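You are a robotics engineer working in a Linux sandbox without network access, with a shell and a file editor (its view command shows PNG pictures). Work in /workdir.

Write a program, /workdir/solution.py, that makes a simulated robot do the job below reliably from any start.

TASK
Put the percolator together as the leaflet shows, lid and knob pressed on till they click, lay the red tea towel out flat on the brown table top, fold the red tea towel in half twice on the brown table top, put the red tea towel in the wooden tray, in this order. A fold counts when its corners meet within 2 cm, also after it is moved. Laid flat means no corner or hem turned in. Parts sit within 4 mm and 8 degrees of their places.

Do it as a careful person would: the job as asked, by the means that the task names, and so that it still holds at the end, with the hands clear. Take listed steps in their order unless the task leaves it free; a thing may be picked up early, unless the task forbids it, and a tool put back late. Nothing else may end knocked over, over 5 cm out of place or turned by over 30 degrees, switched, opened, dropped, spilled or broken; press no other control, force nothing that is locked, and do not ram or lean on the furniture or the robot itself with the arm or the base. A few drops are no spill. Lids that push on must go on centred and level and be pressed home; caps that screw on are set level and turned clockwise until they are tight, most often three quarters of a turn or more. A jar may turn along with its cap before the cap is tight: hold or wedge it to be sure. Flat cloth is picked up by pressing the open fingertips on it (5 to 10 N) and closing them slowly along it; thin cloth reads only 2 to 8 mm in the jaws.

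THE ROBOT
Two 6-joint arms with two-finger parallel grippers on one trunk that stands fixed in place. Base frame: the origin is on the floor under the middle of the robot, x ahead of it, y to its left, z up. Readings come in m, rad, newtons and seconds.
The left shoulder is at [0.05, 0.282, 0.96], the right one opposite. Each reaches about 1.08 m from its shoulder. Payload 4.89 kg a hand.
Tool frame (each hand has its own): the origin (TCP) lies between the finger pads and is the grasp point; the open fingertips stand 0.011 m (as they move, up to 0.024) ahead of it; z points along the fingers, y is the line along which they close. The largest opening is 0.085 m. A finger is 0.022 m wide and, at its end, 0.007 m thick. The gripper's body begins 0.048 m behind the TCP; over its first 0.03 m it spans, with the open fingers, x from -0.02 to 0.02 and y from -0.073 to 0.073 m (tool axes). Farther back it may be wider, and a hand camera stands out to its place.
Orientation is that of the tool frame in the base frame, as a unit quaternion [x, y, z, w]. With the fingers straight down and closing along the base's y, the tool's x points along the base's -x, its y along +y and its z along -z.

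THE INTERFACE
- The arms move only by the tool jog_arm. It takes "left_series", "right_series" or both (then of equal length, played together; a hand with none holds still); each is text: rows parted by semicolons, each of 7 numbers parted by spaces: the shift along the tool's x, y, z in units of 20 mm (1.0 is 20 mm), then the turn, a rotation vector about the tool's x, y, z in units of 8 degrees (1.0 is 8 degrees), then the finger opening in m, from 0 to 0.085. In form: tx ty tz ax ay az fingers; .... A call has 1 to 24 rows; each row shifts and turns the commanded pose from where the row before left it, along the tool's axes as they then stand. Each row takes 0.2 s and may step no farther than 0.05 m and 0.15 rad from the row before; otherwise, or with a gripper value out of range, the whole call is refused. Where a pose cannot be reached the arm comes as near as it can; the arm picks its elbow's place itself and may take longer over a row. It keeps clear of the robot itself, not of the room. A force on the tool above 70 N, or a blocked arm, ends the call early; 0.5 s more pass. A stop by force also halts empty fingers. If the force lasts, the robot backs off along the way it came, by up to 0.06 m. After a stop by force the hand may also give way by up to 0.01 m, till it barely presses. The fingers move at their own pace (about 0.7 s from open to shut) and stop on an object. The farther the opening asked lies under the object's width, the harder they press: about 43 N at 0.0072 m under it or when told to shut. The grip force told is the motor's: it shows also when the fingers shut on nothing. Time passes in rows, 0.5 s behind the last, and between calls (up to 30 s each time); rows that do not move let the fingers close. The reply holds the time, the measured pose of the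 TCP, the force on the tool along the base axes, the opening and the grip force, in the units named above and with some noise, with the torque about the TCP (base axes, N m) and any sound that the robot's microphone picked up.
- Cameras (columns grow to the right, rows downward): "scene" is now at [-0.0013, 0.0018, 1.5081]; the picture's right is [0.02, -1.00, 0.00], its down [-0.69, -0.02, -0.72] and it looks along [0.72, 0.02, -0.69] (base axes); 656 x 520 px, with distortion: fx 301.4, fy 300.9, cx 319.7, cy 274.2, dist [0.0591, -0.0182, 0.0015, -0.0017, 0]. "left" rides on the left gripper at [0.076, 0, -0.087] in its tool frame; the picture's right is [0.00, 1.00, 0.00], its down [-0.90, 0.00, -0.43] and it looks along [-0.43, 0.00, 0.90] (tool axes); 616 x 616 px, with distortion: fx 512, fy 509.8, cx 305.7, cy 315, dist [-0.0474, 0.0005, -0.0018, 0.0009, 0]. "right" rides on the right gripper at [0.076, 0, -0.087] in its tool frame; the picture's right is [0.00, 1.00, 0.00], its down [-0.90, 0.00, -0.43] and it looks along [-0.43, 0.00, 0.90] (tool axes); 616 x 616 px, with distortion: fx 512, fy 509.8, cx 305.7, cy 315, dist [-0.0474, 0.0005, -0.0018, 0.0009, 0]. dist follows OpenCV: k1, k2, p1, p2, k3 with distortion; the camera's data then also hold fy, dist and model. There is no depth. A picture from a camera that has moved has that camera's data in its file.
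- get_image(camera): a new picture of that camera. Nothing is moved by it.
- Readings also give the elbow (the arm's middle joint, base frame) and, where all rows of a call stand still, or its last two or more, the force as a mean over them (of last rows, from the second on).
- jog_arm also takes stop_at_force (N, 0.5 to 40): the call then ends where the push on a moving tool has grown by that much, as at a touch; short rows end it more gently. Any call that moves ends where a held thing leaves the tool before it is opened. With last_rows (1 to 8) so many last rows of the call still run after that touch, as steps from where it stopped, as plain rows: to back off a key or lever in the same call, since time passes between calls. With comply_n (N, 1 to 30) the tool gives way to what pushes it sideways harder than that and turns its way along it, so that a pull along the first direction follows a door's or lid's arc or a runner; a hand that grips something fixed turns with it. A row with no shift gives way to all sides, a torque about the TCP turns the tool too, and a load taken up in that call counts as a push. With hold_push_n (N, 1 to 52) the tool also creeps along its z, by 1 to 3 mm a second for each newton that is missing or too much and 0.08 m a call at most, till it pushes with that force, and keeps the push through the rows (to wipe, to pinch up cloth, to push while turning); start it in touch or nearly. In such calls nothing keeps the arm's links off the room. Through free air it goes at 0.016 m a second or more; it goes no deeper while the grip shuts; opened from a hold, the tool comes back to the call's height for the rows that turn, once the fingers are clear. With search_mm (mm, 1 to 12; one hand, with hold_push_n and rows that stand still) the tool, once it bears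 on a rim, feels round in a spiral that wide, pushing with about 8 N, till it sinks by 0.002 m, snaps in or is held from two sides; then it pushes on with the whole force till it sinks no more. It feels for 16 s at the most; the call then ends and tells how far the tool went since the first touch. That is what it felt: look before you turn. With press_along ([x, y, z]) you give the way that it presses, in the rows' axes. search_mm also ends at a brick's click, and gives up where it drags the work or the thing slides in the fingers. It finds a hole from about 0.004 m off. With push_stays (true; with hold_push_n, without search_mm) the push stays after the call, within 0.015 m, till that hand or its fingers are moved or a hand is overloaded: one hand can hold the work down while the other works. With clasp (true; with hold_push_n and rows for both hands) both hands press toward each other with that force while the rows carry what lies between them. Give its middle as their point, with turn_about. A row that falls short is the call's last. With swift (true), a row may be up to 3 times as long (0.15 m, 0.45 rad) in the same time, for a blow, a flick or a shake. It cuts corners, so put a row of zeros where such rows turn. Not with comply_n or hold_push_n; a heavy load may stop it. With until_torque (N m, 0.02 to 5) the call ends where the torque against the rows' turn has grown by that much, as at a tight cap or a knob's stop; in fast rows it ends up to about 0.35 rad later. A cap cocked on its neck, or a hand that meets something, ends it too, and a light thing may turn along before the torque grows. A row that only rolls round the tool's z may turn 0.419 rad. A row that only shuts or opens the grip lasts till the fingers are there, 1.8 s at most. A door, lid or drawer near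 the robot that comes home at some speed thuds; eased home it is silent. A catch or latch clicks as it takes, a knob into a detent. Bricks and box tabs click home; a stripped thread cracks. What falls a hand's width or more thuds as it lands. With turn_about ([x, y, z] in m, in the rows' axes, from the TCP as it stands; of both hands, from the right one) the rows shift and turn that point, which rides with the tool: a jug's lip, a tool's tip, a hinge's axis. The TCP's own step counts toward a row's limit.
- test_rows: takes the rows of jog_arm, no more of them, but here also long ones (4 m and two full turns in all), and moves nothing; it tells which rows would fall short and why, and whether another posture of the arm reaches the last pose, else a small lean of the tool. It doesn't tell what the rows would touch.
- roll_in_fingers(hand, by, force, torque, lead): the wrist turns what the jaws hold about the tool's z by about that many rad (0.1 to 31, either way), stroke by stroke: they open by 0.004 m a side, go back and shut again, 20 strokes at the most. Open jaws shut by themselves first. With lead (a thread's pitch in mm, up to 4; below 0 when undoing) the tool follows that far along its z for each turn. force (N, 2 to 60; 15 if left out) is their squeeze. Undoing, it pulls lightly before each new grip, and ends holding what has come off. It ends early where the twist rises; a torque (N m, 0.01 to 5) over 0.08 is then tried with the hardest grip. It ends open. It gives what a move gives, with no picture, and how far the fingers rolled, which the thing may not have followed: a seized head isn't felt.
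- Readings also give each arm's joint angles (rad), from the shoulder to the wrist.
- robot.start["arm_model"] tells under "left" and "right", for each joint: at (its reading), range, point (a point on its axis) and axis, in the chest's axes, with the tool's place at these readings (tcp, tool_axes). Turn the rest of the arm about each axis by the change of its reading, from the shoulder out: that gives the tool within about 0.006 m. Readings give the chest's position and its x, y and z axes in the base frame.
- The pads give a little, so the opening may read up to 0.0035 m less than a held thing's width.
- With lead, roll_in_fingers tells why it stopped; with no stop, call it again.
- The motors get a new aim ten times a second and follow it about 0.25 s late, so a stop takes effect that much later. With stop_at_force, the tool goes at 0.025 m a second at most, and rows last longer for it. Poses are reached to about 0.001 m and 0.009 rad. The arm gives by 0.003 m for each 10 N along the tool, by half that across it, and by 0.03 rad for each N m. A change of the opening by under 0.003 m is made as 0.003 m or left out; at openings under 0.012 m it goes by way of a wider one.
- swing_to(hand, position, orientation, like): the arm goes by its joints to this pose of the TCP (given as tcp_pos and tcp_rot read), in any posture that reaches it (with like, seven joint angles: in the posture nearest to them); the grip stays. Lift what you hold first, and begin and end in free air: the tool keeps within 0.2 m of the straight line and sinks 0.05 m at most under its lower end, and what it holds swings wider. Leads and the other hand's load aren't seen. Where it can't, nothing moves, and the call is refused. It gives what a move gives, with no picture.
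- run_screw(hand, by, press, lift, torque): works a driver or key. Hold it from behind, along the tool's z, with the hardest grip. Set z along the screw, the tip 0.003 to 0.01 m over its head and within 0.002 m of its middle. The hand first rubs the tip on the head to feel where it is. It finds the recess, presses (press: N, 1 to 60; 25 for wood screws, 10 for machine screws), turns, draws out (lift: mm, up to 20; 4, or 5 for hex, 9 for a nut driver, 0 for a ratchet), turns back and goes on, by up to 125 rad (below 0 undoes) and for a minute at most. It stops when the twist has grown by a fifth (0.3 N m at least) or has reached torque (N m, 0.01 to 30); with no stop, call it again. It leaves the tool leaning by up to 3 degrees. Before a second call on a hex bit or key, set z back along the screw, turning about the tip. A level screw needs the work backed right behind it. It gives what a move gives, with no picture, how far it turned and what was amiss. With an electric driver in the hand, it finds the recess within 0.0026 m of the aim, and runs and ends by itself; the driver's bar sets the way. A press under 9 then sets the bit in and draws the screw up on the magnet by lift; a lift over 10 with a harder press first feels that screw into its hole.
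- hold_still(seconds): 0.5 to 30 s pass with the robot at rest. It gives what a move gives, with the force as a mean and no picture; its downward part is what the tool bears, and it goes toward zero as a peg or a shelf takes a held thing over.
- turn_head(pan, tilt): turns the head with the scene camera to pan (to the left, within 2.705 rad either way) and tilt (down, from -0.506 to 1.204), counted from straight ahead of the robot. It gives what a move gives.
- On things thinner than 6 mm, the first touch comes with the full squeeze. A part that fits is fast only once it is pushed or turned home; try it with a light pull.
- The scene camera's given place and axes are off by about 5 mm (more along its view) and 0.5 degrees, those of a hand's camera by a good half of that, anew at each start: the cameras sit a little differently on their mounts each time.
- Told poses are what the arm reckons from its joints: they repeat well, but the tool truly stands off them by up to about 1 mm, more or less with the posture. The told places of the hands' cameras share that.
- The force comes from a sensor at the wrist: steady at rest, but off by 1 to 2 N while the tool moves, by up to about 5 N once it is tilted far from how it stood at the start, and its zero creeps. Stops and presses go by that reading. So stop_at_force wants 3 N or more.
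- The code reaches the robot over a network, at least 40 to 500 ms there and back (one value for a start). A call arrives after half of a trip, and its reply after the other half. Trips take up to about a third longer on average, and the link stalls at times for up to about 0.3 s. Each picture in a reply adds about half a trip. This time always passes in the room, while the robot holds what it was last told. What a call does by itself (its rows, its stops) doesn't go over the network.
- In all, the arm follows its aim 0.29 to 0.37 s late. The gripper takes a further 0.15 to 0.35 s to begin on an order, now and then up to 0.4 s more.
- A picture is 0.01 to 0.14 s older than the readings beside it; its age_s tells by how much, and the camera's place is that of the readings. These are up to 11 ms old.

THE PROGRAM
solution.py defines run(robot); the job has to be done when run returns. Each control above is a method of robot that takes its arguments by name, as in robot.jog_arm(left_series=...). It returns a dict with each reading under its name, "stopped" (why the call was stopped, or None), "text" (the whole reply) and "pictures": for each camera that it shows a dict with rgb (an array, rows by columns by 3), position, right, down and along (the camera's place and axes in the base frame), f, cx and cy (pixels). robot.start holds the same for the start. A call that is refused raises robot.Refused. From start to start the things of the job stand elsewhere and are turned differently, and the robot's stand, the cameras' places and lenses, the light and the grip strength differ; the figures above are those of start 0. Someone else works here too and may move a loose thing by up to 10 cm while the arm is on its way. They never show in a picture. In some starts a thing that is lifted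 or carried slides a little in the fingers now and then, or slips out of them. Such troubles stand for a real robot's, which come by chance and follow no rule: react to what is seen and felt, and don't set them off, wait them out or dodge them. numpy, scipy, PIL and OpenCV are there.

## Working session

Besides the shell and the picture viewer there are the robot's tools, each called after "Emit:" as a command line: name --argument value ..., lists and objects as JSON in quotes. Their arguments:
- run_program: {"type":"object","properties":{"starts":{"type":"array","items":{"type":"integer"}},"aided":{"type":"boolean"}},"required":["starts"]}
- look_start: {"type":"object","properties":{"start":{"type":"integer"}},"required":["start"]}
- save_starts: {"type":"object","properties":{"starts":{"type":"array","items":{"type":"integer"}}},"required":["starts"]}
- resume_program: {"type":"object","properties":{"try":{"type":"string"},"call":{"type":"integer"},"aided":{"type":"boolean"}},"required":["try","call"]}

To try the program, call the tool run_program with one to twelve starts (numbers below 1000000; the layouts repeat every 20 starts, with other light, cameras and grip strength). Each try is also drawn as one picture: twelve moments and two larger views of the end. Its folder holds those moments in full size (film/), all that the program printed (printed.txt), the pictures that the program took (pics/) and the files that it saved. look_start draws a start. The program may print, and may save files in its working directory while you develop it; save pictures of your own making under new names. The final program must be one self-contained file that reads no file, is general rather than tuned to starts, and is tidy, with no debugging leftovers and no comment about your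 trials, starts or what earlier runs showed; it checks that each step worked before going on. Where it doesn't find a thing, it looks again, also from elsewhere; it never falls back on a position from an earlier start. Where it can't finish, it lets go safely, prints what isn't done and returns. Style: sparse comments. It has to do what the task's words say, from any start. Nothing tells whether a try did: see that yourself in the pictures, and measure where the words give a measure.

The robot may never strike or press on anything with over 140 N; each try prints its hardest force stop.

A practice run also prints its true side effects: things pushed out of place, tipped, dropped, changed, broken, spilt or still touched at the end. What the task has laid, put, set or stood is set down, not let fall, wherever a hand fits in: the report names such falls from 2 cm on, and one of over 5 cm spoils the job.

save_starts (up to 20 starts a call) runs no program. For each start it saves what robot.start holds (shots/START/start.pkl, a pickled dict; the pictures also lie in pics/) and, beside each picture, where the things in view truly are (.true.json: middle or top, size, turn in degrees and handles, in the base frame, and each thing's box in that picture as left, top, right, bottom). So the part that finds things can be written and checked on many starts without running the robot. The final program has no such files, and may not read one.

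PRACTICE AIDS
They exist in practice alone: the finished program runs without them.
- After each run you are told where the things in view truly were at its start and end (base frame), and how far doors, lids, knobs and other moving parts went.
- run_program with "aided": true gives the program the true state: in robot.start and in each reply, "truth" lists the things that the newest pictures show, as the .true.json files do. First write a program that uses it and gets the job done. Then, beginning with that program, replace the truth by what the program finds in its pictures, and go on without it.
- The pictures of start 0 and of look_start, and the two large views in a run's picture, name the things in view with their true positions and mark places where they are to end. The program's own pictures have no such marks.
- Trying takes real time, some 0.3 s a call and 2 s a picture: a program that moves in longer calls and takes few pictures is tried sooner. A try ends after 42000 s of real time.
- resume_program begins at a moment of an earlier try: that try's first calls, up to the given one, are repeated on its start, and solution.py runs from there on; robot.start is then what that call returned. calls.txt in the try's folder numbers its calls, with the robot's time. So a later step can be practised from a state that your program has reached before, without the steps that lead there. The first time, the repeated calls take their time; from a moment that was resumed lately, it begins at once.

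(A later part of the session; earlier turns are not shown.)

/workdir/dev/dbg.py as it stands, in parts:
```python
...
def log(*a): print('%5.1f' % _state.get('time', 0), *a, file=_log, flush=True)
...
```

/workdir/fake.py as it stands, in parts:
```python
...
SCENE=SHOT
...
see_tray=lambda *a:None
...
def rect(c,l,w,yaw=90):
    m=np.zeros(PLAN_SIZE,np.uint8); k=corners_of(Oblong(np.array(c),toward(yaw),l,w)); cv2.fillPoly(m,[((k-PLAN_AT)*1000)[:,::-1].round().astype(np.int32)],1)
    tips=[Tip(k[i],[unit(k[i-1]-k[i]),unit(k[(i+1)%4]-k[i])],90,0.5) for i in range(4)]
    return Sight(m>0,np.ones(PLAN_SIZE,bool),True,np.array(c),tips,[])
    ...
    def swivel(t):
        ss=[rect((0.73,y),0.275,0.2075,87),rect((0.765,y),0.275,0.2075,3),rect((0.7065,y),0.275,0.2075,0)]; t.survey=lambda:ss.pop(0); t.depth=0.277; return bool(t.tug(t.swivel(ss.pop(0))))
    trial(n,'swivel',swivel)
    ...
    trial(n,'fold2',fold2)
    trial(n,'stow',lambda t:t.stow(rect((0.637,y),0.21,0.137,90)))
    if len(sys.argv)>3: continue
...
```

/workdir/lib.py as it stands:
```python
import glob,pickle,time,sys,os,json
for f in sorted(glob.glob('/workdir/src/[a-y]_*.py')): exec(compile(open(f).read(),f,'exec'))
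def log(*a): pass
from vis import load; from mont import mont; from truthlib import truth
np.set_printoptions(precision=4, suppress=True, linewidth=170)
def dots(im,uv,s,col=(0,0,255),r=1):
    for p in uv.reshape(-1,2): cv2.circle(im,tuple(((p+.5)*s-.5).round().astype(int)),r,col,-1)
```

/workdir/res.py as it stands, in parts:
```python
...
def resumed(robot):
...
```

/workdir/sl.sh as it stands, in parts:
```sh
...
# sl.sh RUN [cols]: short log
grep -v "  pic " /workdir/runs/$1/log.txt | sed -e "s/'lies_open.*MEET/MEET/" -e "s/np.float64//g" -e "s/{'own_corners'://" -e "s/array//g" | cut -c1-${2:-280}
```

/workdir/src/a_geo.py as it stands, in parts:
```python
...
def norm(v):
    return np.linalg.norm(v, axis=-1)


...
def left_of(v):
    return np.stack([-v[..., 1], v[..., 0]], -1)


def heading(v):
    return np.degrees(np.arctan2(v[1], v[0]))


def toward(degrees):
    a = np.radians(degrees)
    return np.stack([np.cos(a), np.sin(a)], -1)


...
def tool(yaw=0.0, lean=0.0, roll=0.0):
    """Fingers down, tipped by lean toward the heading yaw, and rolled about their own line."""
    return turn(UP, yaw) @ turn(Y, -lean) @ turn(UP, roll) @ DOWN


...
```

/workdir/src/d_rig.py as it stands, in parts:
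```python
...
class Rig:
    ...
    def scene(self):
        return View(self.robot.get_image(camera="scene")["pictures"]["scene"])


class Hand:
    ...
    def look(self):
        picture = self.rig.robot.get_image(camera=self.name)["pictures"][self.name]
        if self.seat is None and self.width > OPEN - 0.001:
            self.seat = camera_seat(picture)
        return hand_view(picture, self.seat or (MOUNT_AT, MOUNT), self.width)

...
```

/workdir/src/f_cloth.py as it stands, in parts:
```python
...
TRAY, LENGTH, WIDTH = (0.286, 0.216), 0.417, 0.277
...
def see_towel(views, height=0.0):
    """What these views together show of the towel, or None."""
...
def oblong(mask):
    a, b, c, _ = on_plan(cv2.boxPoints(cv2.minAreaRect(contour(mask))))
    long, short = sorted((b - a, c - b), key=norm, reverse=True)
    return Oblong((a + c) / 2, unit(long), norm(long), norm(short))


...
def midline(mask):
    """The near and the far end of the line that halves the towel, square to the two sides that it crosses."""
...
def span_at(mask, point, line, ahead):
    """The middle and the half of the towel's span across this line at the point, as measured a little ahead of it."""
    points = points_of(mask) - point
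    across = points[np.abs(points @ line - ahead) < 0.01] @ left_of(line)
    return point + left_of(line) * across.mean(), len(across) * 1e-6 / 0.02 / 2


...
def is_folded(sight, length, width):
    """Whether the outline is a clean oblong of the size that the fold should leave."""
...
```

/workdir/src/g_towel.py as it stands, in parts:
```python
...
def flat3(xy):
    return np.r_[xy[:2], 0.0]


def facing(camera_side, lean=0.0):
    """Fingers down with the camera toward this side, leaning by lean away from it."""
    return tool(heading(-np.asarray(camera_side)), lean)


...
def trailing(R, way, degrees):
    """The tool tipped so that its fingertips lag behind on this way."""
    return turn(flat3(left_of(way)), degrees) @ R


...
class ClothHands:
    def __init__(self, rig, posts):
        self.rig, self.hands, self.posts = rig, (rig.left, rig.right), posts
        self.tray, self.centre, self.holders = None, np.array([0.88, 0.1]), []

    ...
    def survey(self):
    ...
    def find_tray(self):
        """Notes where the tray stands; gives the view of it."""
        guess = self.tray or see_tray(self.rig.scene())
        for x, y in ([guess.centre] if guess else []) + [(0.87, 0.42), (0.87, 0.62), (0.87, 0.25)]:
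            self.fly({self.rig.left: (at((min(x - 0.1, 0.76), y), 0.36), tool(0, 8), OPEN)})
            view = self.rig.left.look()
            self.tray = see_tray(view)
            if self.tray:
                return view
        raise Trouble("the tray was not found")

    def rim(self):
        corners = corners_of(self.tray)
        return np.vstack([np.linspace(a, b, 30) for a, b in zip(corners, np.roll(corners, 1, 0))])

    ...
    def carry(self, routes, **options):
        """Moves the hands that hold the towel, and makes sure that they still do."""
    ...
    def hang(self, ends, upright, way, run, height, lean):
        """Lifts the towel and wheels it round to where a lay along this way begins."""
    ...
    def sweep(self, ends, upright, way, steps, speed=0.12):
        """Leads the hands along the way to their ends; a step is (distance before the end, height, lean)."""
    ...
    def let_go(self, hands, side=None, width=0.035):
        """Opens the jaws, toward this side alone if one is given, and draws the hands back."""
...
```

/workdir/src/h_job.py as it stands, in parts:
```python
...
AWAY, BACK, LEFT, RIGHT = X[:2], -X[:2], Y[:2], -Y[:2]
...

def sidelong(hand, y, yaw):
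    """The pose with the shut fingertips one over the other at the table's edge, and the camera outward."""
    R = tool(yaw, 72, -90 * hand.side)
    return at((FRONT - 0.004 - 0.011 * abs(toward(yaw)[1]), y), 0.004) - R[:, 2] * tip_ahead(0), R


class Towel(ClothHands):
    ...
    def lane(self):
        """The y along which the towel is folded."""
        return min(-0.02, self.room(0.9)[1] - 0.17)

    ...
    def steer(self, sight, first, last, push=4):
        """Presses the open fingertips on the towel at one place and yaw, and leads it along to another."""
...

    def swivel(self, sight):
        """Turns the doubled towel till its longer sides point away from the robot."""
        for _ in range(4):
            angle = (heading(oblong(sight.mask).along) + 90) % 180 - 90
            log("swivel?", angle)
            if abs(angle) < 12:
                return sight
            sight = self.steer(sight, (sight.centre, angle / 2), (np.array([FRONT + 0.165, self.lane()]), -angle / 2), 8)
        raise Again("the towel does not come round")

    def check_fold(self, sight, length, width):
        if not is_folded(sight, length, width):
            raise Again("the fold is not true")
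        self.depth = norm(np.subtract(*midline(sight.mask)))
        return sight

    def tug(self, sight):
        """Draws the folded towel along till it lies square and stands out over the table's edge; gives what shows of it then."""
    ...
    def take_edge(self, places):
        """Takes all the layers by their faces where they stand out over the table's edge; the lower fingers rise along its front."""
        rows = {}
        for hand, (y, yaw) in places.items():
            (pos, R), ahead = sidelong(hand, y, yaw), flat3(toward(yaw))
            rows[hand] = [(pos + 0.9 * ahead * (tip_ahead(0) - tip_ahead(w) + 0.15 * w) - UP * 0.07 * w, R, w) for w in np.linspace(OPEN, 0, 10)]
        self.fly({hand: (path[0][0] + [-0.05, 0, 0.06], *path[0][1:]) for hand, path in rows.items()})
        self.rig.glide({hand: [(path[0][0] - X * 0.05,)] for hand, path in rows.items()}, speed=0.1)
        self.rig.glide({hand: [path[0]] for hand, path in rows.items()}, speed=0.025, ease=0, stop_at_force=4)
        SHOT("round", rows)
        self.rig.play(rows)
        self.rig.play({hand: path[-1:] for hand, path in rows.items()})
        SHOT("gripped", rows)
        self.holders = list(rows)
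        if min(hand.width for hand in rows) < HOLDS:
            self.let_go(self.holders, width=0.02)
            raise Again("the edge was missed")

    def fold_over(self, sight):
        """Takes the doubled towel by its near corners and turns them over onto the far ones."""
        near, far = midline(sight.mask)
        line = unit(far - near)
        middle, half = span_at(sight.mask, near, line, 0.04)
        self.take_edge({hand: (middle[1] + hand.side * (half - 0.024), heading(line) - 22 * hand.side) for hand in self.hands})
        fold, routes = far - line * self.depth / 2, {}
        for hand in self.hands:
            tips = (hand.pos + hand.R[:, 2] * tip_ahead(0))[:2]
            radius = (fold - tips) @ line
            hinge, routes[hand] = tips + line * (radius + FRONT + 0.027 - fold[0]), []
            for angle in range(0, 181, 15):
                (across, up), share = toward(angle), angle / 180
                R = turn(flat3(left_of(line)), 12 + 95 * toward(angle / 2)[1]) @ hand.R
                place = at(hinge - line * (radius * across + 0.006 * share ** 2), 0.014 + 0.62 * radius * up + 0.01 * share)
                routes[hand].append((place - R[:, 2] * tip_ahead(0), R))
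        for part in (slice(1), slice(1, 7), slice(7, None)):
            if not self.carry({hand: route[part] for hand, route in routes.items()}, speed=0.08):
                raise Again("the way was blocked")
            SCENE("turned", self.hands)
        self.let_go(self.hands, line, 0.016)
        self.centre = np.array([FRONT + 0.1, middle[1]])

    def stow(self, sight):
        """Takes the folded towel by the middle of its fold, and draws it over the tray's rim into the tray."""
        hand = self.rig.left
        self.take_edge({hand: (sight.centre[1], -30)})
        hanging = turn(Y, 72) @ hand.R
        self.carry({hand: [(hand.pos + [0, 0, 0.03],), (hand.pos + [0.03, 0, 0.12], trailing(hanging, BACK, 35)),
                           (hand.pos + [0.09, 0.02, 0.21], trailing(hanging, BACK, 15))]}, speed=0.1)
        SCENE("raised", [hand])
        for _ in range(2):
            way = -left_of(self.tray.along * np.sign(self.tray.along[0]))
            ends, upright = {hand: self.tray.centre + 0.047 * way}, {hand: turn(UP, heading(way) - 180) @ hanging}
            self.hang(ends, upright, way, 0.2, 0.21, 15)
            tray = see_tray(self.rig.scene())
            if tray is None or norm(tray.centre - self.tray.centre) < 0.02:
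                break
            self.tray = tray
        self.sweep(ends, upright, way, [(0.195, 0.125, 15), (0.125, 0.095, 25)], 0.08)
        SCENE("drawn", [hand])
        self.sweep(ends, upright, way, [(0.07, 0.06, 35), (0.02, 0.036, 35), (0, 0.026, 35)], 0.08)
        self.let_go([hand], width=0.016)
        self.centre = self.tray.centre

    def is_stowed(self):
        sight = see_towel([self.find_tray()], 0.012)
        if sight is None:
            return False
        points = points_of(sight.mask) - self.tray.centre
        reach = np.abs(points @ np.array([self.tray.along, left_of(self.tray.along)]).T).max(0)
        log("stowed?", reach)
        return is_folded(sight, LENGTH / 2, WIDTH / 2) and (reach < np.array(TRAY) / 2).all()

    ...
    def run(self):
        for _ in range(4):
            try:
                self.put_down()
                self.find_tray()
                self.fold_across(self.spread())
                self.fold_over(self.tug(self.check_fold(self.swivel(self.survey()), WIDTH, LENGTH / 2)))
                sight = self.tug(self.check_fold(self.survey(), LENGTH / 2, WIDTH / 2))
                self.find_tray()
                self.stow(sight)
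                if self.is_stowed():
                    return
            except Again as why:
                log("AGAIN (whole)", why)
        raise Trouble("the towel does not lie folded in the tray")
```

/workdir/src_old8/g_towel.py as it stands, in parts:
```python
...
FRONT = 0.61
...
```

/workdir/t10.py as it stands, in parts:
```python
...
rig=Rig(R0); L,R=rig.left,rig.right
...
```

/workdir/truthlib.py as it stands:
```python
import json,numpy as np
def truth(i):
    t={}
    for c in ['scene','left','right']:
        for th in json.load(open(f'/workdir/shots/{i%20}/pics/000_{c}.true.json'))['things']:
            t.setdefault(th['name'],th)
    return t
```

View /workdir/v/a.png

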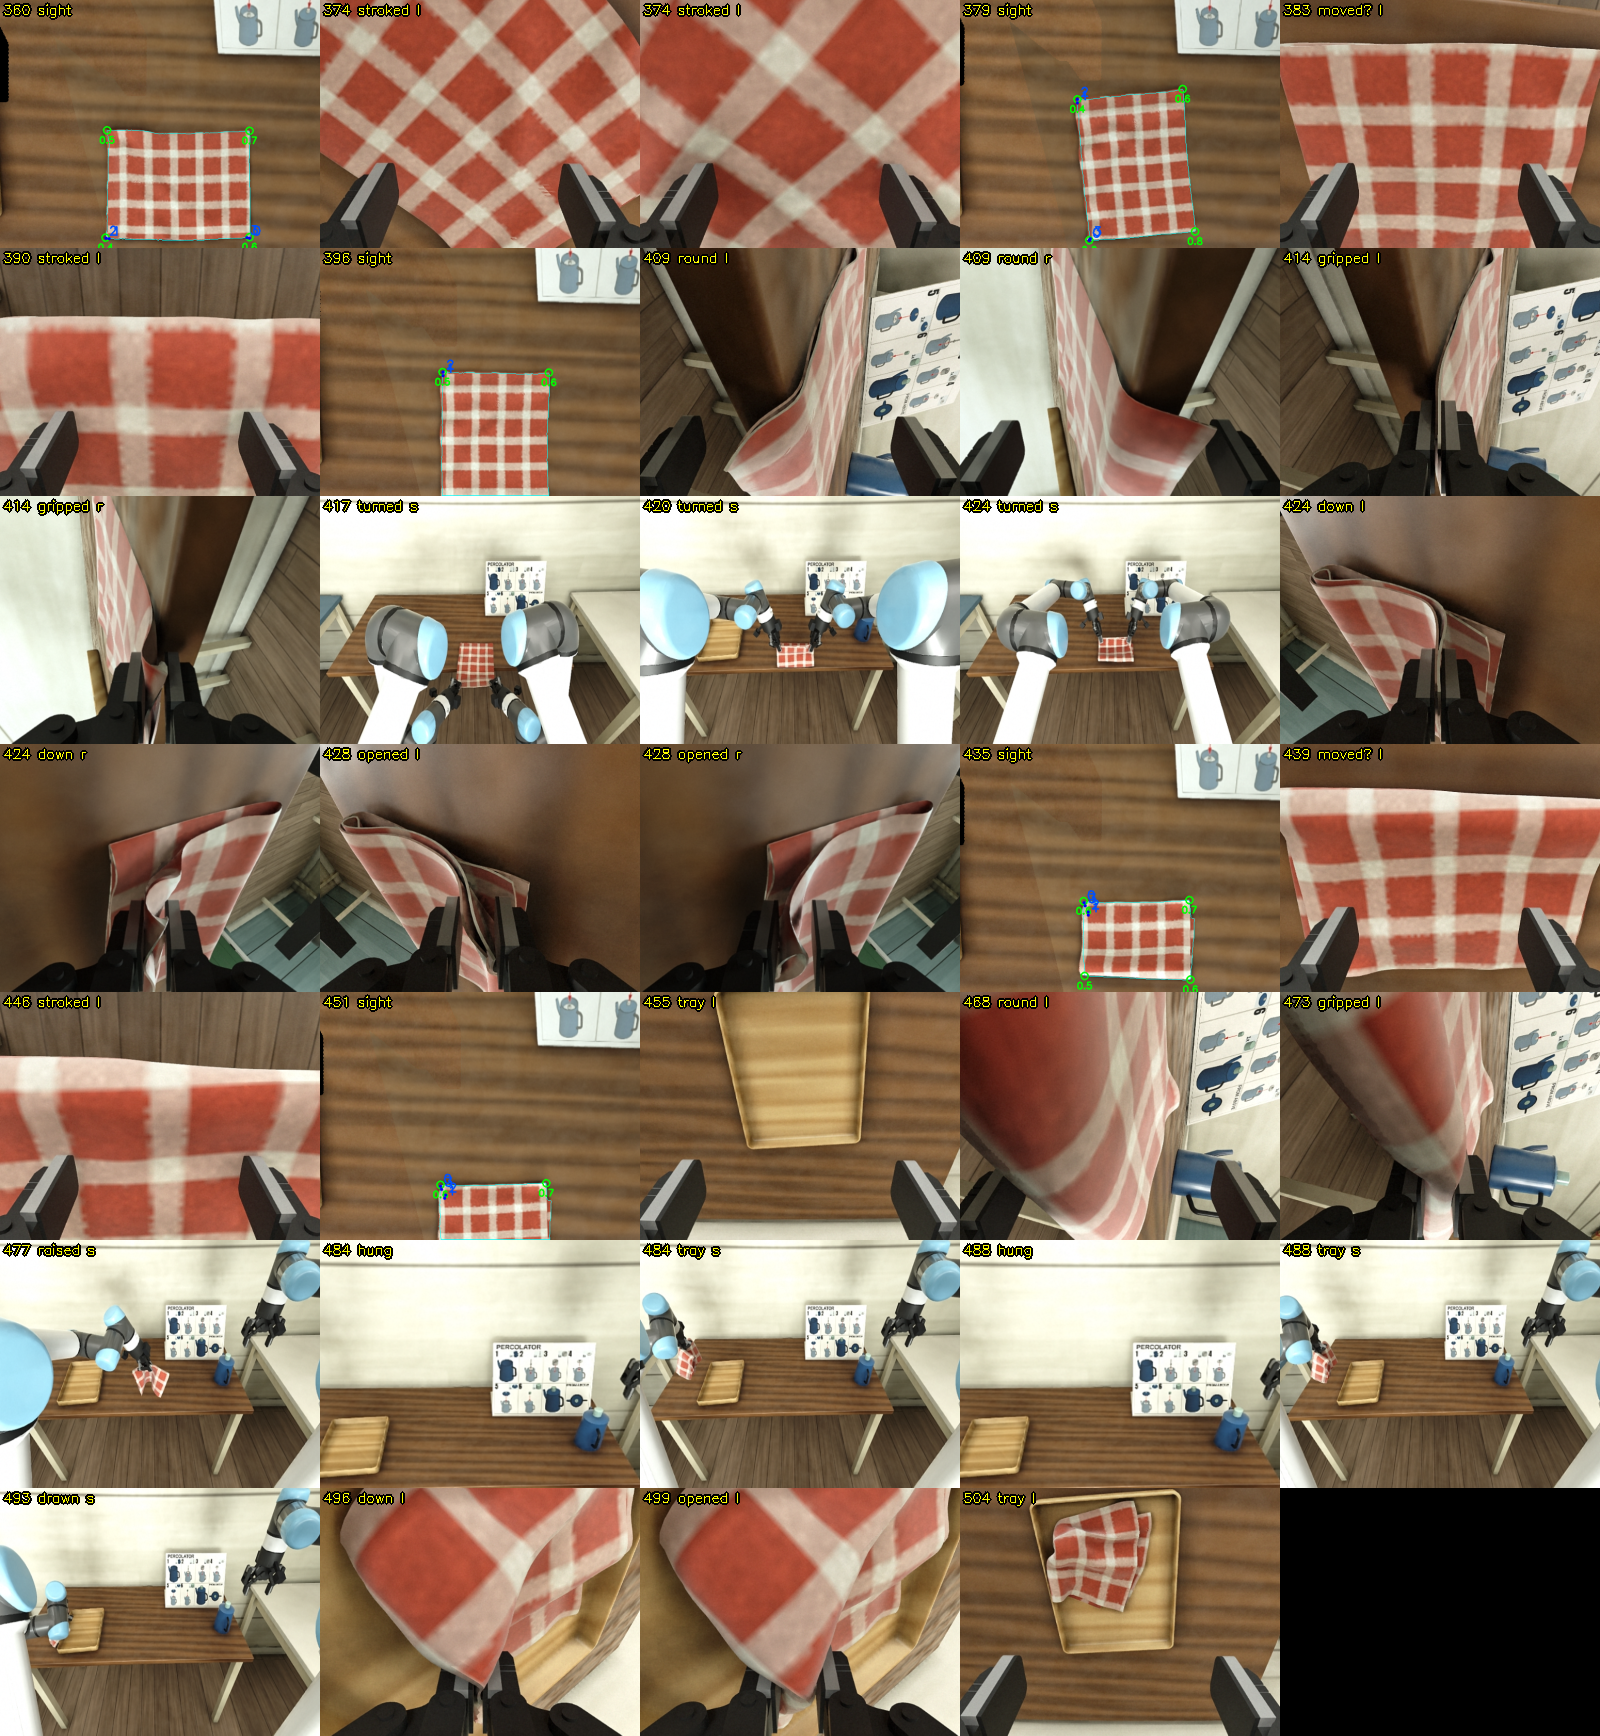

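```bash
cd /workdir
for n in 112 113 116 121; do grep -E " tray |stowed" runs/037_start$n/log.txt | sed 's/array//g' | cut -c1-150; python3 -c "
from truthlib import truth; print(truth($n%20)['wooden tray inside']['top'])"; done; grep -n "def fit_edges" -A28 src/b_eye.py
```

```text
144.0 tray [0.927 0.417] 0.6588183641433716 Oblong(centre=([0.9096, 0.4156]), along=([0.884 , 0.4676]), length=0.286, width=0.216) 0.85
148.3 tray [0.951 0.426] 0.7429033517837524 Oblong(centre=([0.9342, 0.4285]), along=([0.8867, 0.4623]), length=0.286, width=0.216) 0.5
645.8 tray [0.951 0.423] 0.7383880615234375 Oblong(centre=([0.9297, 0.4269]), along=([0.8867, 0.4624]), length=0.286, width=0.216) 0.5
673.7 tray [0.927 0.417] 0.6450396180152893 Oblong(centre=([0.9092, 0.4154]), along=([0.8854, 0.4649]), length=0.286, width=0.216) 0.8125
691.8 tray [0.951 0.426] 0.5170600414276123 Oblong(centre=([0.95  , 0.4374]), along=([0.8869, 0.4619]), length=0.286, width=0.216) 0.3125
691.8 stowed? [0.1365 0.0889]
694.3 tray [0.951 0.426] 0.5172367691993713 Oblong(centre=([0.95  , 0.4374]), along=([0.887 , 0.4617]), length=0.286, width=0.216) 0.3
[0.938, 0.429, 0.744]
165.6 tray [0.831 0.462] 0.5665019750595093 Oblong(centre=([0.8024, 0.4517]), along=([ 0.907 , -0.4212]), length=0.286, width=0.216) 0.5875
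170.6 tray [0.834 0.462] 0.764960765838623 Oblong(centre=([0.8174, 0.4612]), along=([ 0.9053, -0.4248]), length=0.286, width=0.216) 0.925
570.4 tray [0.831 0.462] 0.7575939893722534 Oblong(centre=([0.8179, 0.4615]), along=([ 0.9056, -0.4242]), length=0.286, width=0.216) 1.0
598.9 tray [0.831 0.462] 0.5778093934059143 Oblong(centre=([0.8022, 0.4515]), along=([ 0.907 , -0.4211]), length=0.286, width=0.216) 0.6
616.2 tray [0.834 0.462] 0.5829681158065796 Oblong(centre=([0.8182, 0.4611]), along=([ 0.9055, -0.4244]), length=0.286, width=0.216) 1.0
616.2 stowed? [0.1219 0.0805]
[0.823, 0.461, 0.744]
190.7 tray [0.897 0.345] 0.6726655960083008 Oblong(centre=([0.8801, 0.3476]), along=([0.9005, 0.4349]), length=0.286, width=0.216) 0.6
195.6 tray [0.906 0.363] 0.7576765418052673 Oblong(centre=([0.8885, 0.363 ]), along=([0.9004, 0.435 ]), length=0.286, width=0.216) 0.5
712.9 tray [0.906 0.363] 0.7629716396331787 Oblong(centre=([0.8915, 0.3647]), along=([0.9005, 0.4348]), length=0.286, width=0.216) 0.5125
740.8 tray [0.897 0.345] 0.6543104648590088 Oblong(centre=([0.8799, 0.3475]), along=([0.9007, 0.4345]), length=0.286, width=0.216) 0.5625
759.6 tray [0.906 0.36 ] 0.5677051544189453 Oblong(centre=([0.889 , 0.3634]), along=([0.9005, 0.4349]), length=0.286, width=0.216) 0.5125
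759.6 stowed? [0.1112 0.074 ]
[0.894, 0.363, 0.744]
134.7 tray [0.909 0.489] 0.5779397487640381 Oblong(centre=([0.8937, 0.4903]), along=([0.9988, 0.0487]), length=0.286, width=0.216) 0.5375
138.5 tray [0.936 0.474] 0.7248668074607849 Oblong(centre=([0.9302, 0.4811]), along=([0.9989, 0.0473]), length=0.286, width=0.216) 0.7
554.7 tray [0.936 0.474] 0.7213500142097473 Oblong(centre=([0.93  , 0.4811]), along=([0.9989, 0.0469]), length=0.286, width=0.216) 0.675
581.9 tray [0.909 0.489] 0.5698935389518738 Oblong(centre=([0.8935, 0.4907]), along=([0.9987, 0.0508]), length=0.286, width=0.216) 0.4875
585.9 tray [0.909 0.486] 0.5710204839706421 Oblong(centre=([0.8934, 0.4907]), along=([0.9987, 0.0504]), length=0.286, width=0.216) 0.4875
602.3 tray [0.936 0.474] 0.48549684882164 Oblong(centre=([0.9289, 0.4809]), along=([0.9989, 0.0474]), length=0.286, width=0.216) 0.6625
602.3 stowed? [0.138  0.0833]
[0.926, 0.482, 0.744]
54:def fit_edges(view, model, guess, spread, reaches=(5, 3, 1.5, 1.5)):
55-    """Moves a model's edges (points, tangents, polarities) onto the picture's; gives its parameters and the share found."""
56-    x, spread, share = np.array(guess, float), np.array(spread, float), 0.0
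57-    for reach in reaches:
58-        points, tangents, polarity = model(x)
59-        uv, n = view.normals(points, tangents)
60-        off = np.arange(-reach - 0.5, reach + 0.51, 0.5)
61-        s = view.steps(uv[:, None] + off[:, None] * n[:, None], n[:, None], polarity[:, None])
62-        peak = (s[:, 1:-1] >= s[:, :-2]) & (s[:, 1:-1] > s[:, 2:])
63-        i, k = np.arange(len(s)), (peak * s[:, 1:-1] * np.exp(-0.5 * (off[1:-1] / reach) ** 2)).argmax(1) + 1
64-        before, top, after = s[i, k - 1], s[i, k], s[i, k + 1]
65-        seen = view.sees(uv)
66-        good = seen & peak[i, k - 1] & (top > 0.2)
67-        if good.sum() < 8:
68-            return x, 0.0
69-        aim = uv + (off[k] + 0.25 * good * (before - after) / np.minimum(before - 2 * top + after, -1e-6))[:, None] * n
70-
71-        def miss(y):
72-            return ((view.project(model(y)[0]) - aim) * n).sum(1)
73-
74-        J = np.stack([(miss(x + e * 1e-3) - miss(x)) * 1e3 for e in np.diag(spread)], 1)
75-        for _ in range(6):
76-            r = miss(x)
77-            w = good * np.minimum(top, 0.8) / (1 + (r / (0.35 * reach)) ** 2) ** 2
78-            x = x - spread * np.linalg.solve(J.T @ (J * w[:, None]) + np.eye(len(x)), J.T @ (w * r) + (x - guess) / spread)
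79-        share = (good & (np.abs(miss(x)) < 1.0)).sum() / max(seen.sum(), 0.4 * len(seen))
80-    return x, share
81-
82-
```

```bash
cd /workdir && python3 - <<'E'
s=open('src/h_job.py').read()
def rep(a,b):
    global s
    assert a in s,a
    s=s.replace(a,b)
rep('''def sidelong(hand, y, yaw):
    """The pose with the shut fingertips one over the other at the table's edge, and the camera outward."""
    R = tool(yaw, 72, -90 * hand.side)''','''def sidelong(y, yaw, camera_side):
    """The pose with the shut fingertips one over the other at the table's edge."""
    R = tool(yaw, 72, -90 * camera_side)''')
rep('''    def swivel(self, sight):
        """Turns the doubled towel till its longer sides point away from the robot."""
        for _ in range(4):
            angle = (heading(oblong(sight.mask).along) + 90) % 180 - 90
            log("swivel?", angle)
            if abs(angle) < 12:
                return sight
            sight = self.steer(sight, (sight.centre, angle / 2), (np.array([FRONT + 0.165, self.lane()]), -angle / 2), 8)
''','''    def swivel(self, sight, way):
        """Turns the folded towel to the left or right till its longer sides point away from the robot."""
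        for _ in range(4):
            shape = oblong(sight.mask)
            angle = way * ((45 - way * heading(shape.along)) % 180 - 45)
            log("swivel?", angle)
            if abs(angle) < 12:
                return sight
            goal = np.array([FRONT + 0.03 + shape.length / 2, self.lane()])
            sight = self.steer(sight, (sight.centre, -angle / 2), (goal, angle / 2), 8)
''')
rep('''        for hand, (y, yaw) in places.items():
            (pos, R), ahead = sidelong(hand, y, yaw), flat3(toward(yaw))''','''        for hand, (y, yaw, camera_side) in places.items():
            (pos, R), ahead = sidelong(y, yaw, camera_side), flat3(toward(yaw))''')
rep("heading(line) - 22 * hand.side) for","heading(line) - 22 * hand.side, hand.side) for")
rep("0.006 * share ** 2","0.022 * share ** 2")
a=s.index('    def stow(self'); b=s.index('    def is_stowed')
s=s[:a]+'''    def stow(self, sight):
        """Takes the folded towel where its four corners meet, and lays it in the tray along its diagonal."""
        hand, slant = self.rig.left, 33
        middle, half = span_at(sight.mask, midline(sight.mask)[0], AWAY, 0.02)
        self.take_edge({hand: (middle[1] + half - 0.026, -slant, -1)})
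        way = toward(180 - slant)
        hanging = facing(left_of(way))
        self.carry({hand: [(hand.pos + [0.005, 0, 0.04],), (hand.pos + [0.07, -0.04, 0.17], trailing(hanging, way, 55)),
                           (hand.pos + [0.12, -0.06, 0.26], trailing(hanging, way, 35))]}, speed=0.1)
        SCENE("raised", [hand])
        for _ in range(3):
            along = self.tray.along * np.sign(self.tray.along[0])
            way = toward(heading(along) + 180 - slant)
            ends, upright = {hand: self.tray.centre - 0.068 * along + 0.038 * left_of(along)}, {hand: facing(left_of(way))}
            self.hang(ends, upright, way, 0.19, 0.27, 35)
            if not self.tray_has_moved():
                break
        self.sweep(ends, upright, way, [(0.19, 0.22, 35), (0.11, 0.135, 35)], 0.08)
        SCENE("drawn", [hand])
        self.sweep(ends, upright, way, [(0.035, 0.05, 35), (0, 0.024, 35)], 0.08)
        self.let_go([hand], width=0.016)
        self.centre = self.tray.centre

'''+s[b:]
rep('''                self.fold_over(self.tug(self.check_fold(self.swivel(self.survey()), WIDTH, LENGTH / 2)))
                sight = self.tug(self.check_fold(self.survey(), LENGTH / 2, WIDTH / 2))
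''','''                self.fold_over(self.tug(self.check_fold(self.swivel(self.survey(), -1), WIDTH, LENGTH / 2)))
                sight = self.tug(self.check_fold(self.swivel(self.survey(), 1), LENGTH / 2, WIDTH / 2))
''')
open('src/h_job.py','w').write(s)
s=open('src/g_towel.py').read()
rep('''        guess = self.tray or see_tray(self.rig.scene())
''','''        self.tray_from_afar = guess = see_tray(self.rig.scene())
''')
rep('''    def rim(self):''','''    def tray_has_moved(self):
        """Follows the tray with the head's camera, which tells a change of place better than the place itself."""
        was, now = self.tray_from_afar or self.tray, see_tray(self.rig.scene())
        if now is None or min(norm(now.centre - was.centre), norm(now.centre - self.tray.centre)) < (0.015 if self.tray_from_afar else 0.045):
            return False
        error = self.tray.centre - was.centre
        self.tray, self.tray_from_afar = now._replace(centre=now.centre + error * (norm(error) < 0.045)), now
        return True

    def rim(self):''')
rep("self.tray, self.centre, self.holders = None, np.array([0.88, 0.1]), []","self.tray, self.tray_from_afar, self.centre, self.holders = None, None, np.array([0.88, 0.1]), []")
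open('src/g_towel.py','w').write(s)
f=open('fake.py').read()
f=f.replace("t.swivel(ss.pop(0))","t.swivel(ss.pop(0),-1)").replace("t.stow(rect((0.637,y),0.21,0.137,90))","t.stow(rect((0.672,y),0.21,0.137,0))")
open('fake.py','w').write(f)
E
ONLY="stow" python3 fake.py $(seq 0 19) 2>&1 | cut -c1-220; sed -n 1,90p runs/040_start55/calls.txt | awk '$2>395 && $2<440' | tr '\n' ';'; awk '$2>395 && $2<440' runs/040_start55/calls.txt | tr '\n' ';'
```

```text
0 stow None t=30 (0.021, 'left', [0.759, 0.499, 0.788], -122) gap (0.285, 20, 5, 16) 0 [] []
1 stow None t=30 (0.021, 'left', [0.844, 0.523, 0.788], -120) gap (0.285, 20, 5, 16) 0 [] []
2 stow None t=30 (0.021, 'left', [0.796, 0.527, 0.788], -151) gap (0.285, 20, 5, 16) 0 [] []
3 stow None t=30 (0.021, 'left', [0.808, 0.405, 0.788], -125) gap (0.285, 20, 5, 16) 0 [] []
4 stow None t=30 (0.021, 'left', [0.856, 0.475, 0.788], -144) gap (0.285, 20, 5, 16) 0 [] []
5 stow None t=30 (0.021, 'left', [0.767, 0.423, 0.788], -92) gap (0.285, 20, 5, 16) 0 [] []
6 stow None t=30 (0.021, 'left', [0.885, 0.569, 0.788], -148) gap (0.285, 20, 5, 16) 0 [] []
7 stow None t=30 (0.021, 'left', [0.805, 0.507, 0.788], -153) gap (0.285, 20, 5, 16) 0 [] []
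8 stow None t=30 (0.021, 'left', [0.847, 0.488, 0.788], -105) gap (0.285, 20, 5, 16) 0 [] []
9 stow None t=29 (0.021, 'left', [0.787, 0.377, 0.788], -122) gap (0.285, 20, 5, 16) 0 [] []
10 stow None t=30 (0.021, 'left', [0.888, 0.49, 0.788], -152) gap (0.285, 20, 5, 16) 0 [] []
11 stow None t=30 (0.021, 'left', [0.735, 0.503, 0.788], -103) gap (0.285, 20, 5, 16) 0 [] []
12 stow None t=30 (0.021, 'left', [0.846, 0.433, 0.788], -96) gap (0.285, 20, 5, 16) 0 [] []
13 stow None t=30 (0.021, 'left', [0.77, 0.536, 0.788], -148) gap (0.285, 20, 5, 16) 0 [] []
14 stow None t=29 (0.021, 'left', [0.768, 0.432, 0.788], -131) gap (0.285, 20, 5, 16) 0 [] []
15 stow None t=30 (0.021, 'left', [0.719, 0.472, 0.788], -119) gap (0.285, 20, 5, 16) 0 [] []
16 stow None t=30 (0.021, 'left', [0.802, 0.369, 0.788], -97) gap (0.285, 20, 5, 16) 0 [] []
17 stow None t=30 (0.021, 'left', [0.744, 0.449, 0.788], -124) gap (0.285, 20, 5, 16) 0 [] []
18 stow None t=30 (0.021, 'left', [0.768, 0.524, 0.788], -136) gap (0.285, 20, 5, 16) 0 [] []
19 stow None t=31 (0.021, 'left', [0.809, 0.541, 0.788], -102) gap (0.285, 20, 5, 16) 0 [] []
216 395.6 s jog_arm;217 395.8 s get_image;218 396.1 s get_image;219 400.2 s jog_arm;220 403.7 s jog_arm;221 405.7 s jog_arm;222 408.8 s jog_arm;223 408.9 s get_image;224 409.2 s get_image;225 412.8 s jog_arm;226 413.9 s jog_arm;227 414.0 s get_image;228 414.3 s get_image;229 416.6 s jog_arm;230 416.8 s get_image;231 420.5 s jog_arm;232 420.7 s get_image;233 424.1 s jog_arm;234 424.2 s get_image;235 424.4 s get_image;236 424.7 s get_image;237 427.5 s jog_arm;238 427.7 s get_image;239 427.9 s get_image;240 430.1 s jog_arm;241 434.9 s jog_arm;242 435.1 s get_image;243 435.3 s get_image;244 438.6 s jog_arm;245 438.7 s get_image;
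```

```bash
cd /workdir && cat > dev/x7.py <<'E'
def run(robot):
    rig,pot,t=resumed(robot); t.centre=np.array([0.73,-0.02]); t.depth=0.2765
    try:
        t.fold_over(see_towel([h.look() for h in t.hands]))
        sight=t.swivel(t.survey(),1); is_folded(sight, LENGTH / 2, WIDTH / 2); t.depth=norm(np.subtract(*midline(sight.mask)))
        sight=t.tug(sight)
        t.find_tray()
        t.stow(sight)
        log('stowed', t.is_stowed())
    except (Again,Trouble) as why: log('STOP',why)
E
python3 res.py 010_start55 dev/x7.py
```

```text
(no output)
```

Emit:
resume_program --try "040_start55" --call 216 --aided true

```text
start 55: the program ran to its end; ended at 519 s after 73 calls; force stops 0; side effects: none; picture: runs/041_start55/film.png
truly, at the start (base frame, m): percolator pot middle [0.802, -0.204, 0.802], turned 174.0 degrees; pump stem middle [0.657, 0.053, 0.798], turned -151.0 degrees; grounds basket middle [0.888, -0.45, 0.759], turned -70.0 degrees; spreader disc middle [0.685, -0.053, 0.747], turned 28.0 degrees; percolator lid middle [0.725, -0.394, 0.754], turned 33.0 degrees; lid knob middle [0.671, -0.207, 0.753], turned -172.0 degrees; red tea towel middle [0.901, 0.158, 0.759], its own corners [[0.801, 0.152, 0.741], [0.894, 0.202, 0.741], [1.053, 0.233, 0.741], [0.909, 0.085, 0.741]], 28% lying open; brown table top top [0.91, 0.1, 0.74], turned -90.0 degrees; wooden tray inside top [0.802, 0.432, 0.744], turned -86.0 degrees
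truly, at the end (base frame, m): percolator pot middle [0.802, -0.459, 0.802], turned 173.0 degrees; percolator lid middle [0.804, -0.46, 0.873], turned 46.0 degrees; lid knob middle [0.804, -0.46, 0.89], turned -177.0 degrees; red tea towel middle [0.801, 0.426, 0.749], its own corners [[0.696, 0.493, 0.745], [0.703, 0.476, 0.748], [0.702, 0.481, 0.745], [0.705, 0.488, 0.748]], 27% lying open; brown table top top [0.91, 0.1, 0.74], turned -90.0 degrees; wooden tray inside top [0.802, 0.432, 0.744], turned -86.0 degrees; wooden tray middle [0.802, 0.432, 0.755], turned -86.0 degrees
```

```bash
cd /workdir; grep -v "pic \|moved" runs/041_start55/log.txt | sed 's/np.float64//g; s/array//g' | cut -c1-300; python3 sv.py 041_start55 0 999 all
```

```text
409.9 round [(([0.5923, 0.059 , 0.7446]), 85.2, ([ 0., -5., -3.])), (([ 0.5921, -0.0973,  0.7452]), 85.2, ([ 1.,  1., -0.]))] {'own_corners': [[0.569, 0.081, 0.73], [0.84, 0.081, 0.744], [0.847, 0.081, 0.741], [0.574, 0.079, 0.73]], 'lies_open': 0.49, 'top_z': 0.75} MEET [  5   8 266 271 273 278]
415.0 gripped [(([0.5705, 0.0682, 0.7519]), 2.4, ([ 3., -4.,  1.])), (([ 0.5701, -0.1055,  0.7511]), 3.2, ([2., 2., 1.]))] {'own_corners': [[0.565, 0.08, 0.756], [0.835, 0.073, 0.744], [0.842, 0.072, 0.741], [0.569, 0.078, 0.753]], 'lies_open': 0.49, 'top_z': 0.756} MEET [  5   8 266 270 273 278]
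417.7 turned [(([0.4921, 0.0693, 0.7659]), 2.4), (([ 0.4924, -0.1044,  0.7666]), 3.2)] {'own_corners': [[0.487, 0.081, 0.77], [0.755, 0.068, 0.744], [0.762, 0.066, 0.741], [0.491, 0.079, 0.767]], 'lies_open': 0.49, 'top_z': 0.772} MEET [  5   8 265 270 273 277]
421.6 turned [(([0.6268, 0.0681, 0.852 ]), 2.4), (([ 0.6241, -0.1064,  0.8516]), 3.2)] {'own_corners': [[0.629, 0.079, 0.856], [0.755, 0.067, 0.744], [0.762, 0.066, 0.741], [0.627, 0.077, 0.854]], 'lies_open': 0.3, 'top_z': 0.861} MEET [  3   8 169 169 176 176]
425.1 turned [(([0.7342, 0.0663, 0.7822]), 2.4), (([ 0.7325, -0.1073,  0.7819]), 3.2)] {'own_corners': [[0.738, 0.078, 0.784], [0.756, 0.068, 0.744], [0.762, 0.066, 0.741], [0.736, 0.076, 0.784]], 'lies_open': 0.25, 'top_z': 0.789} MEET [ 3  7 45 45 51 51]
425.1 down [(([0.7342, 0.0663, 0.7822]), 2.4, ([-0., -1.,  3.])), (([ 0.7325, -0.1073,  0.7819]), 3.2, ([-0.,  0.,  2.]))] {'own_corners': [[0.738, 0.078, 0.784], [0.755, 0.068, 0.744], [0.762, 0.066, 0.741], [0.736, 0.076, 0.784]], 'lies_open': 0.24, 'top_z': 0.789} MEET [ 3  8 45 45 51 51]
427.9 opened [(([0.7403, 0.0655, 0.777 ]), 16.0, ([-1., -0.,  3.])), (([ 0.7393, -0.1064,  0.7777]), 16.4, ([-1.,  0.,  2.]))] {'own_corners': [[0.752, 0.073, 0.781], [0.756, 0.067, 0.744], [0.762, 0.066, 0.741], [0.747, 0.069, 0.78]], 'lies_open': 0.25, 'top_z': 0.786} MEET [ 6  7 37 38 42 42]
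435.3 sight True [ 0.7037 -0.0305] [([0.625, -0.131], 91, (0.73)), ([0.775, -0.133], 89, (0.66)), ([0.779, 0.074], 89, (0.46)), ([0.638, 0.075], 97, (0.32))] {'own_corners': [[0.777, 0.074, 0.741], [0.756, 0.067, 0.743], [0.762, 0.066, 0.741], [0.773, 0.066, 0.744]], 'lies_open': 0.28, 'top_z': 0.76
435.3 swivel? 91.61354185159809
449.9 stroked [(([ 0.738 , -0.0209,  0.7582]), 76.0, ([0., 1., 8.]))] {'own_corners': [[0.636, 0.055, 0.741], [0.642, 0.034, 0.742], [0.643, 0.04, 0.741], [0.644, 0.05, 0.743]], 'lies_open': 0.28, 'top_z': 0.763} MEET [ 6 10 10 16 17 22]
455.3 sight True [ 0.738  -0.0218] [([0.633, 0.054], 89, (0.7)), ([0.63, -0.086], 94, (0.61)), ([0.839, 0.05], 94, (0.47)), ([0.845, -0.101], 79, (-0.11))] {'own_corners': [[0.633, 0.053, 0.741], [0.64, 0.033, 0.743], [0.641, 0.039, 0.741], [0.64, 0.048, 0.744]], 'lies_open': 0.27, 'top_z': 0.761}
455.3 swivel? 1.6683361110166857
455.3 folded? [ 7.2143 12.8727] 0.947 ('W', ([141., 145., 151.]), 'D', ([213., 214., 212.])) {'own_corners': [[0.633, 0.053, 0.741], [0.64, 0.033, 0.743], [0.641, 0.039, 0.741], [0.64, 0.048, 0.744]], 'lies_open': 0.27, 'top_z': 0.761} MEET [ 6  9 10 15 16 21]
455.3 edge? [ 0.6298 -0.0176] -2.220498399725478
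466.2 stroked [(([ 0.6184, -0.0198,  0.7591]), 75.6, ([2., 0., 4.]))] {'own_corners': [[0.57, 0.049, 0.732], [0.575, 0.031, 0.739], [0.578, 0.037, 0.732], [0.575, 0.046, 0.743]], 'lies_open': 0.27, 'top_z': 0.763} MEET [10 12 14 15 16 20]
471.5 sight True [ 0.6942 -0.0202] [([0.774, 0.055], 90, (0.56)), ([0.782, -0.096], 82, (0.21))] {'own_corners': [[0.569, 0.051, 0.731], [0.576, 0.031, 0.735], [0.58, 0.037, 0.729], [0.575, 0.046, 0.739]], 'lies_open': 0.27, 'top_z': 0.759}
471.5 edge? [ 0.5661 -0.0189] -0.5697737257507942
471.5 tray [0.792 0.435] 0.596825122833252 Oblong(centre=([0.7792, 0.446 ]), along=([0.9976, 0.0689]), length=0.286, width=0.216) 0.575
476.1 tray [0.813 0.423] 0.6512620449066162 Oblong(centre=([0.799 , 0.4325]), along=([0.9974, 0.0726]), length=0.286, width=0.216) 0.8875
486.2 round [(([0.5906, 0.0259, 0.7455]), 85.2, ([ 0., -5., -2.]))] {'own_corners': [[0.569, 0.051, 0.731], [0.576, 0.031, 0.735], [0.58, 0.037, 0.729], [0.575, 0.046, 0.739]], 'lies_open': 0.27, 'top_z': 0.759} MEET [ 9 11 14 16 18 22]
490.3 gripped [(([0.5708, 0.0391, 0.753 ]), 4.0, ([ 2., -4.,  5.]))] {'own_corners': [[0.566, 0.052, 0.756], [0.573, 0.031, 0.75], [0.575, 0.037, 0.75], [0.573, 0.049, 0.755]], 'lies_open': 0.28, 'top_z': 0.758} MEET [ 6  8 13 18 19 23]
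494.8 raised [(([ 0.6936, -0.0237,  1.0072]), 4.0)] {'own_corners': [[0.692, -0.013, 1.016], [0.693, -0.03, 1.001], [0.696, -0.024, 1.002], [0.698, -0.016, 1.01]], 'lies_open': 0.1, 'top_z': 1.016} MEET [ 7  9 11 17 18 23]
500.9 hung [(([0.884 , 0.3805, 1.0349]), 4.0)] {'own_corners': [[0.882, 0.391, 1.043], [0.884, 0.375, 1.029], [0.886, 0.38, 1.029], [0.888, 0.389, 1.038]], 'lies_open': 0.1, 'top_z': 1.043} MEET [ 5  8 13 17 18 21]
500.9 tray [0.792 0.435] 0.595024585723877 Oblong(centre=([0.7801, 0.4315]), along=([0.9976, 0.0691]), length=0.286, width=0.216) 0.625
505.5 drawn [(([0.8116, 0.418 , 0.8995]), 4.0)] {'own_corners': [[0.809, 0.429, 0.908], [0.812, 0.412, 0.894], [0.814, 0.417, 0.894], [0.815, 0.426, 0.902]], 'lies_open': 0.15, 'top_z': 0.908} MEET [ 5  9 12 16 19 22]
509.0 down [(([0.7168, 0.4727, 0.7879]), 4.0, ([ 2., -2., -1.]))] {'own_corners': [[0.715, 0.483, 0.796], [0.717, 0.467, 0.782], [0.719, 0.472, 0.782], [0.72, 0.481, 0.791]], 'lies_open': 0.26, 'top_z': 0.796} MEET [ 5  7 13 17 18 21]
511.5 opened [(([0.7168, 0.4725, 0.7877]), 16.0, ([ 1., -2., -1.]))] {'own_corners': [[0.711, 0.486, 0.791], [0.714, 0.468, 0.778], [0.715, 0.474, 0.779], [0.717, 0.483, 0.786]], 'lies_open': 0.26, 'top_z': 0.791} MEET [ 6  8 12 17 17 22]
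513.8 tray [0.84  0.438] 0.4020359218120575 Oblong(centre=([0.8072, 0.434 ]), along=([0.9968, 0.0805]), length=0.286, width=0.216) 0.475
518.2 tray [0.813 0.423] 0.44495606422424316 Oblong(centre=([0.7983, 0.4321]), along=([0.9975, 0.0702]), length=0.286, width=0.216) 0.75
518.2 stowed? [0.113  0.0781]
518.2 folded? [8.0296 3.915 ] 0.936 ('W', ([141., 142., 140.]), 'D', ([204., 204., 204.])) {'own_corners': [[0.696, 0.493, 0.745], [0.703, 0.476, 0.748], [0.702, 0.481, 0.745], [0.705, 0.488, 0.748]], 'lies_open': 0.27, 'top_z': 0.767} MEET [ 6  8 11 12 13 19]
518.2 stowed True
```

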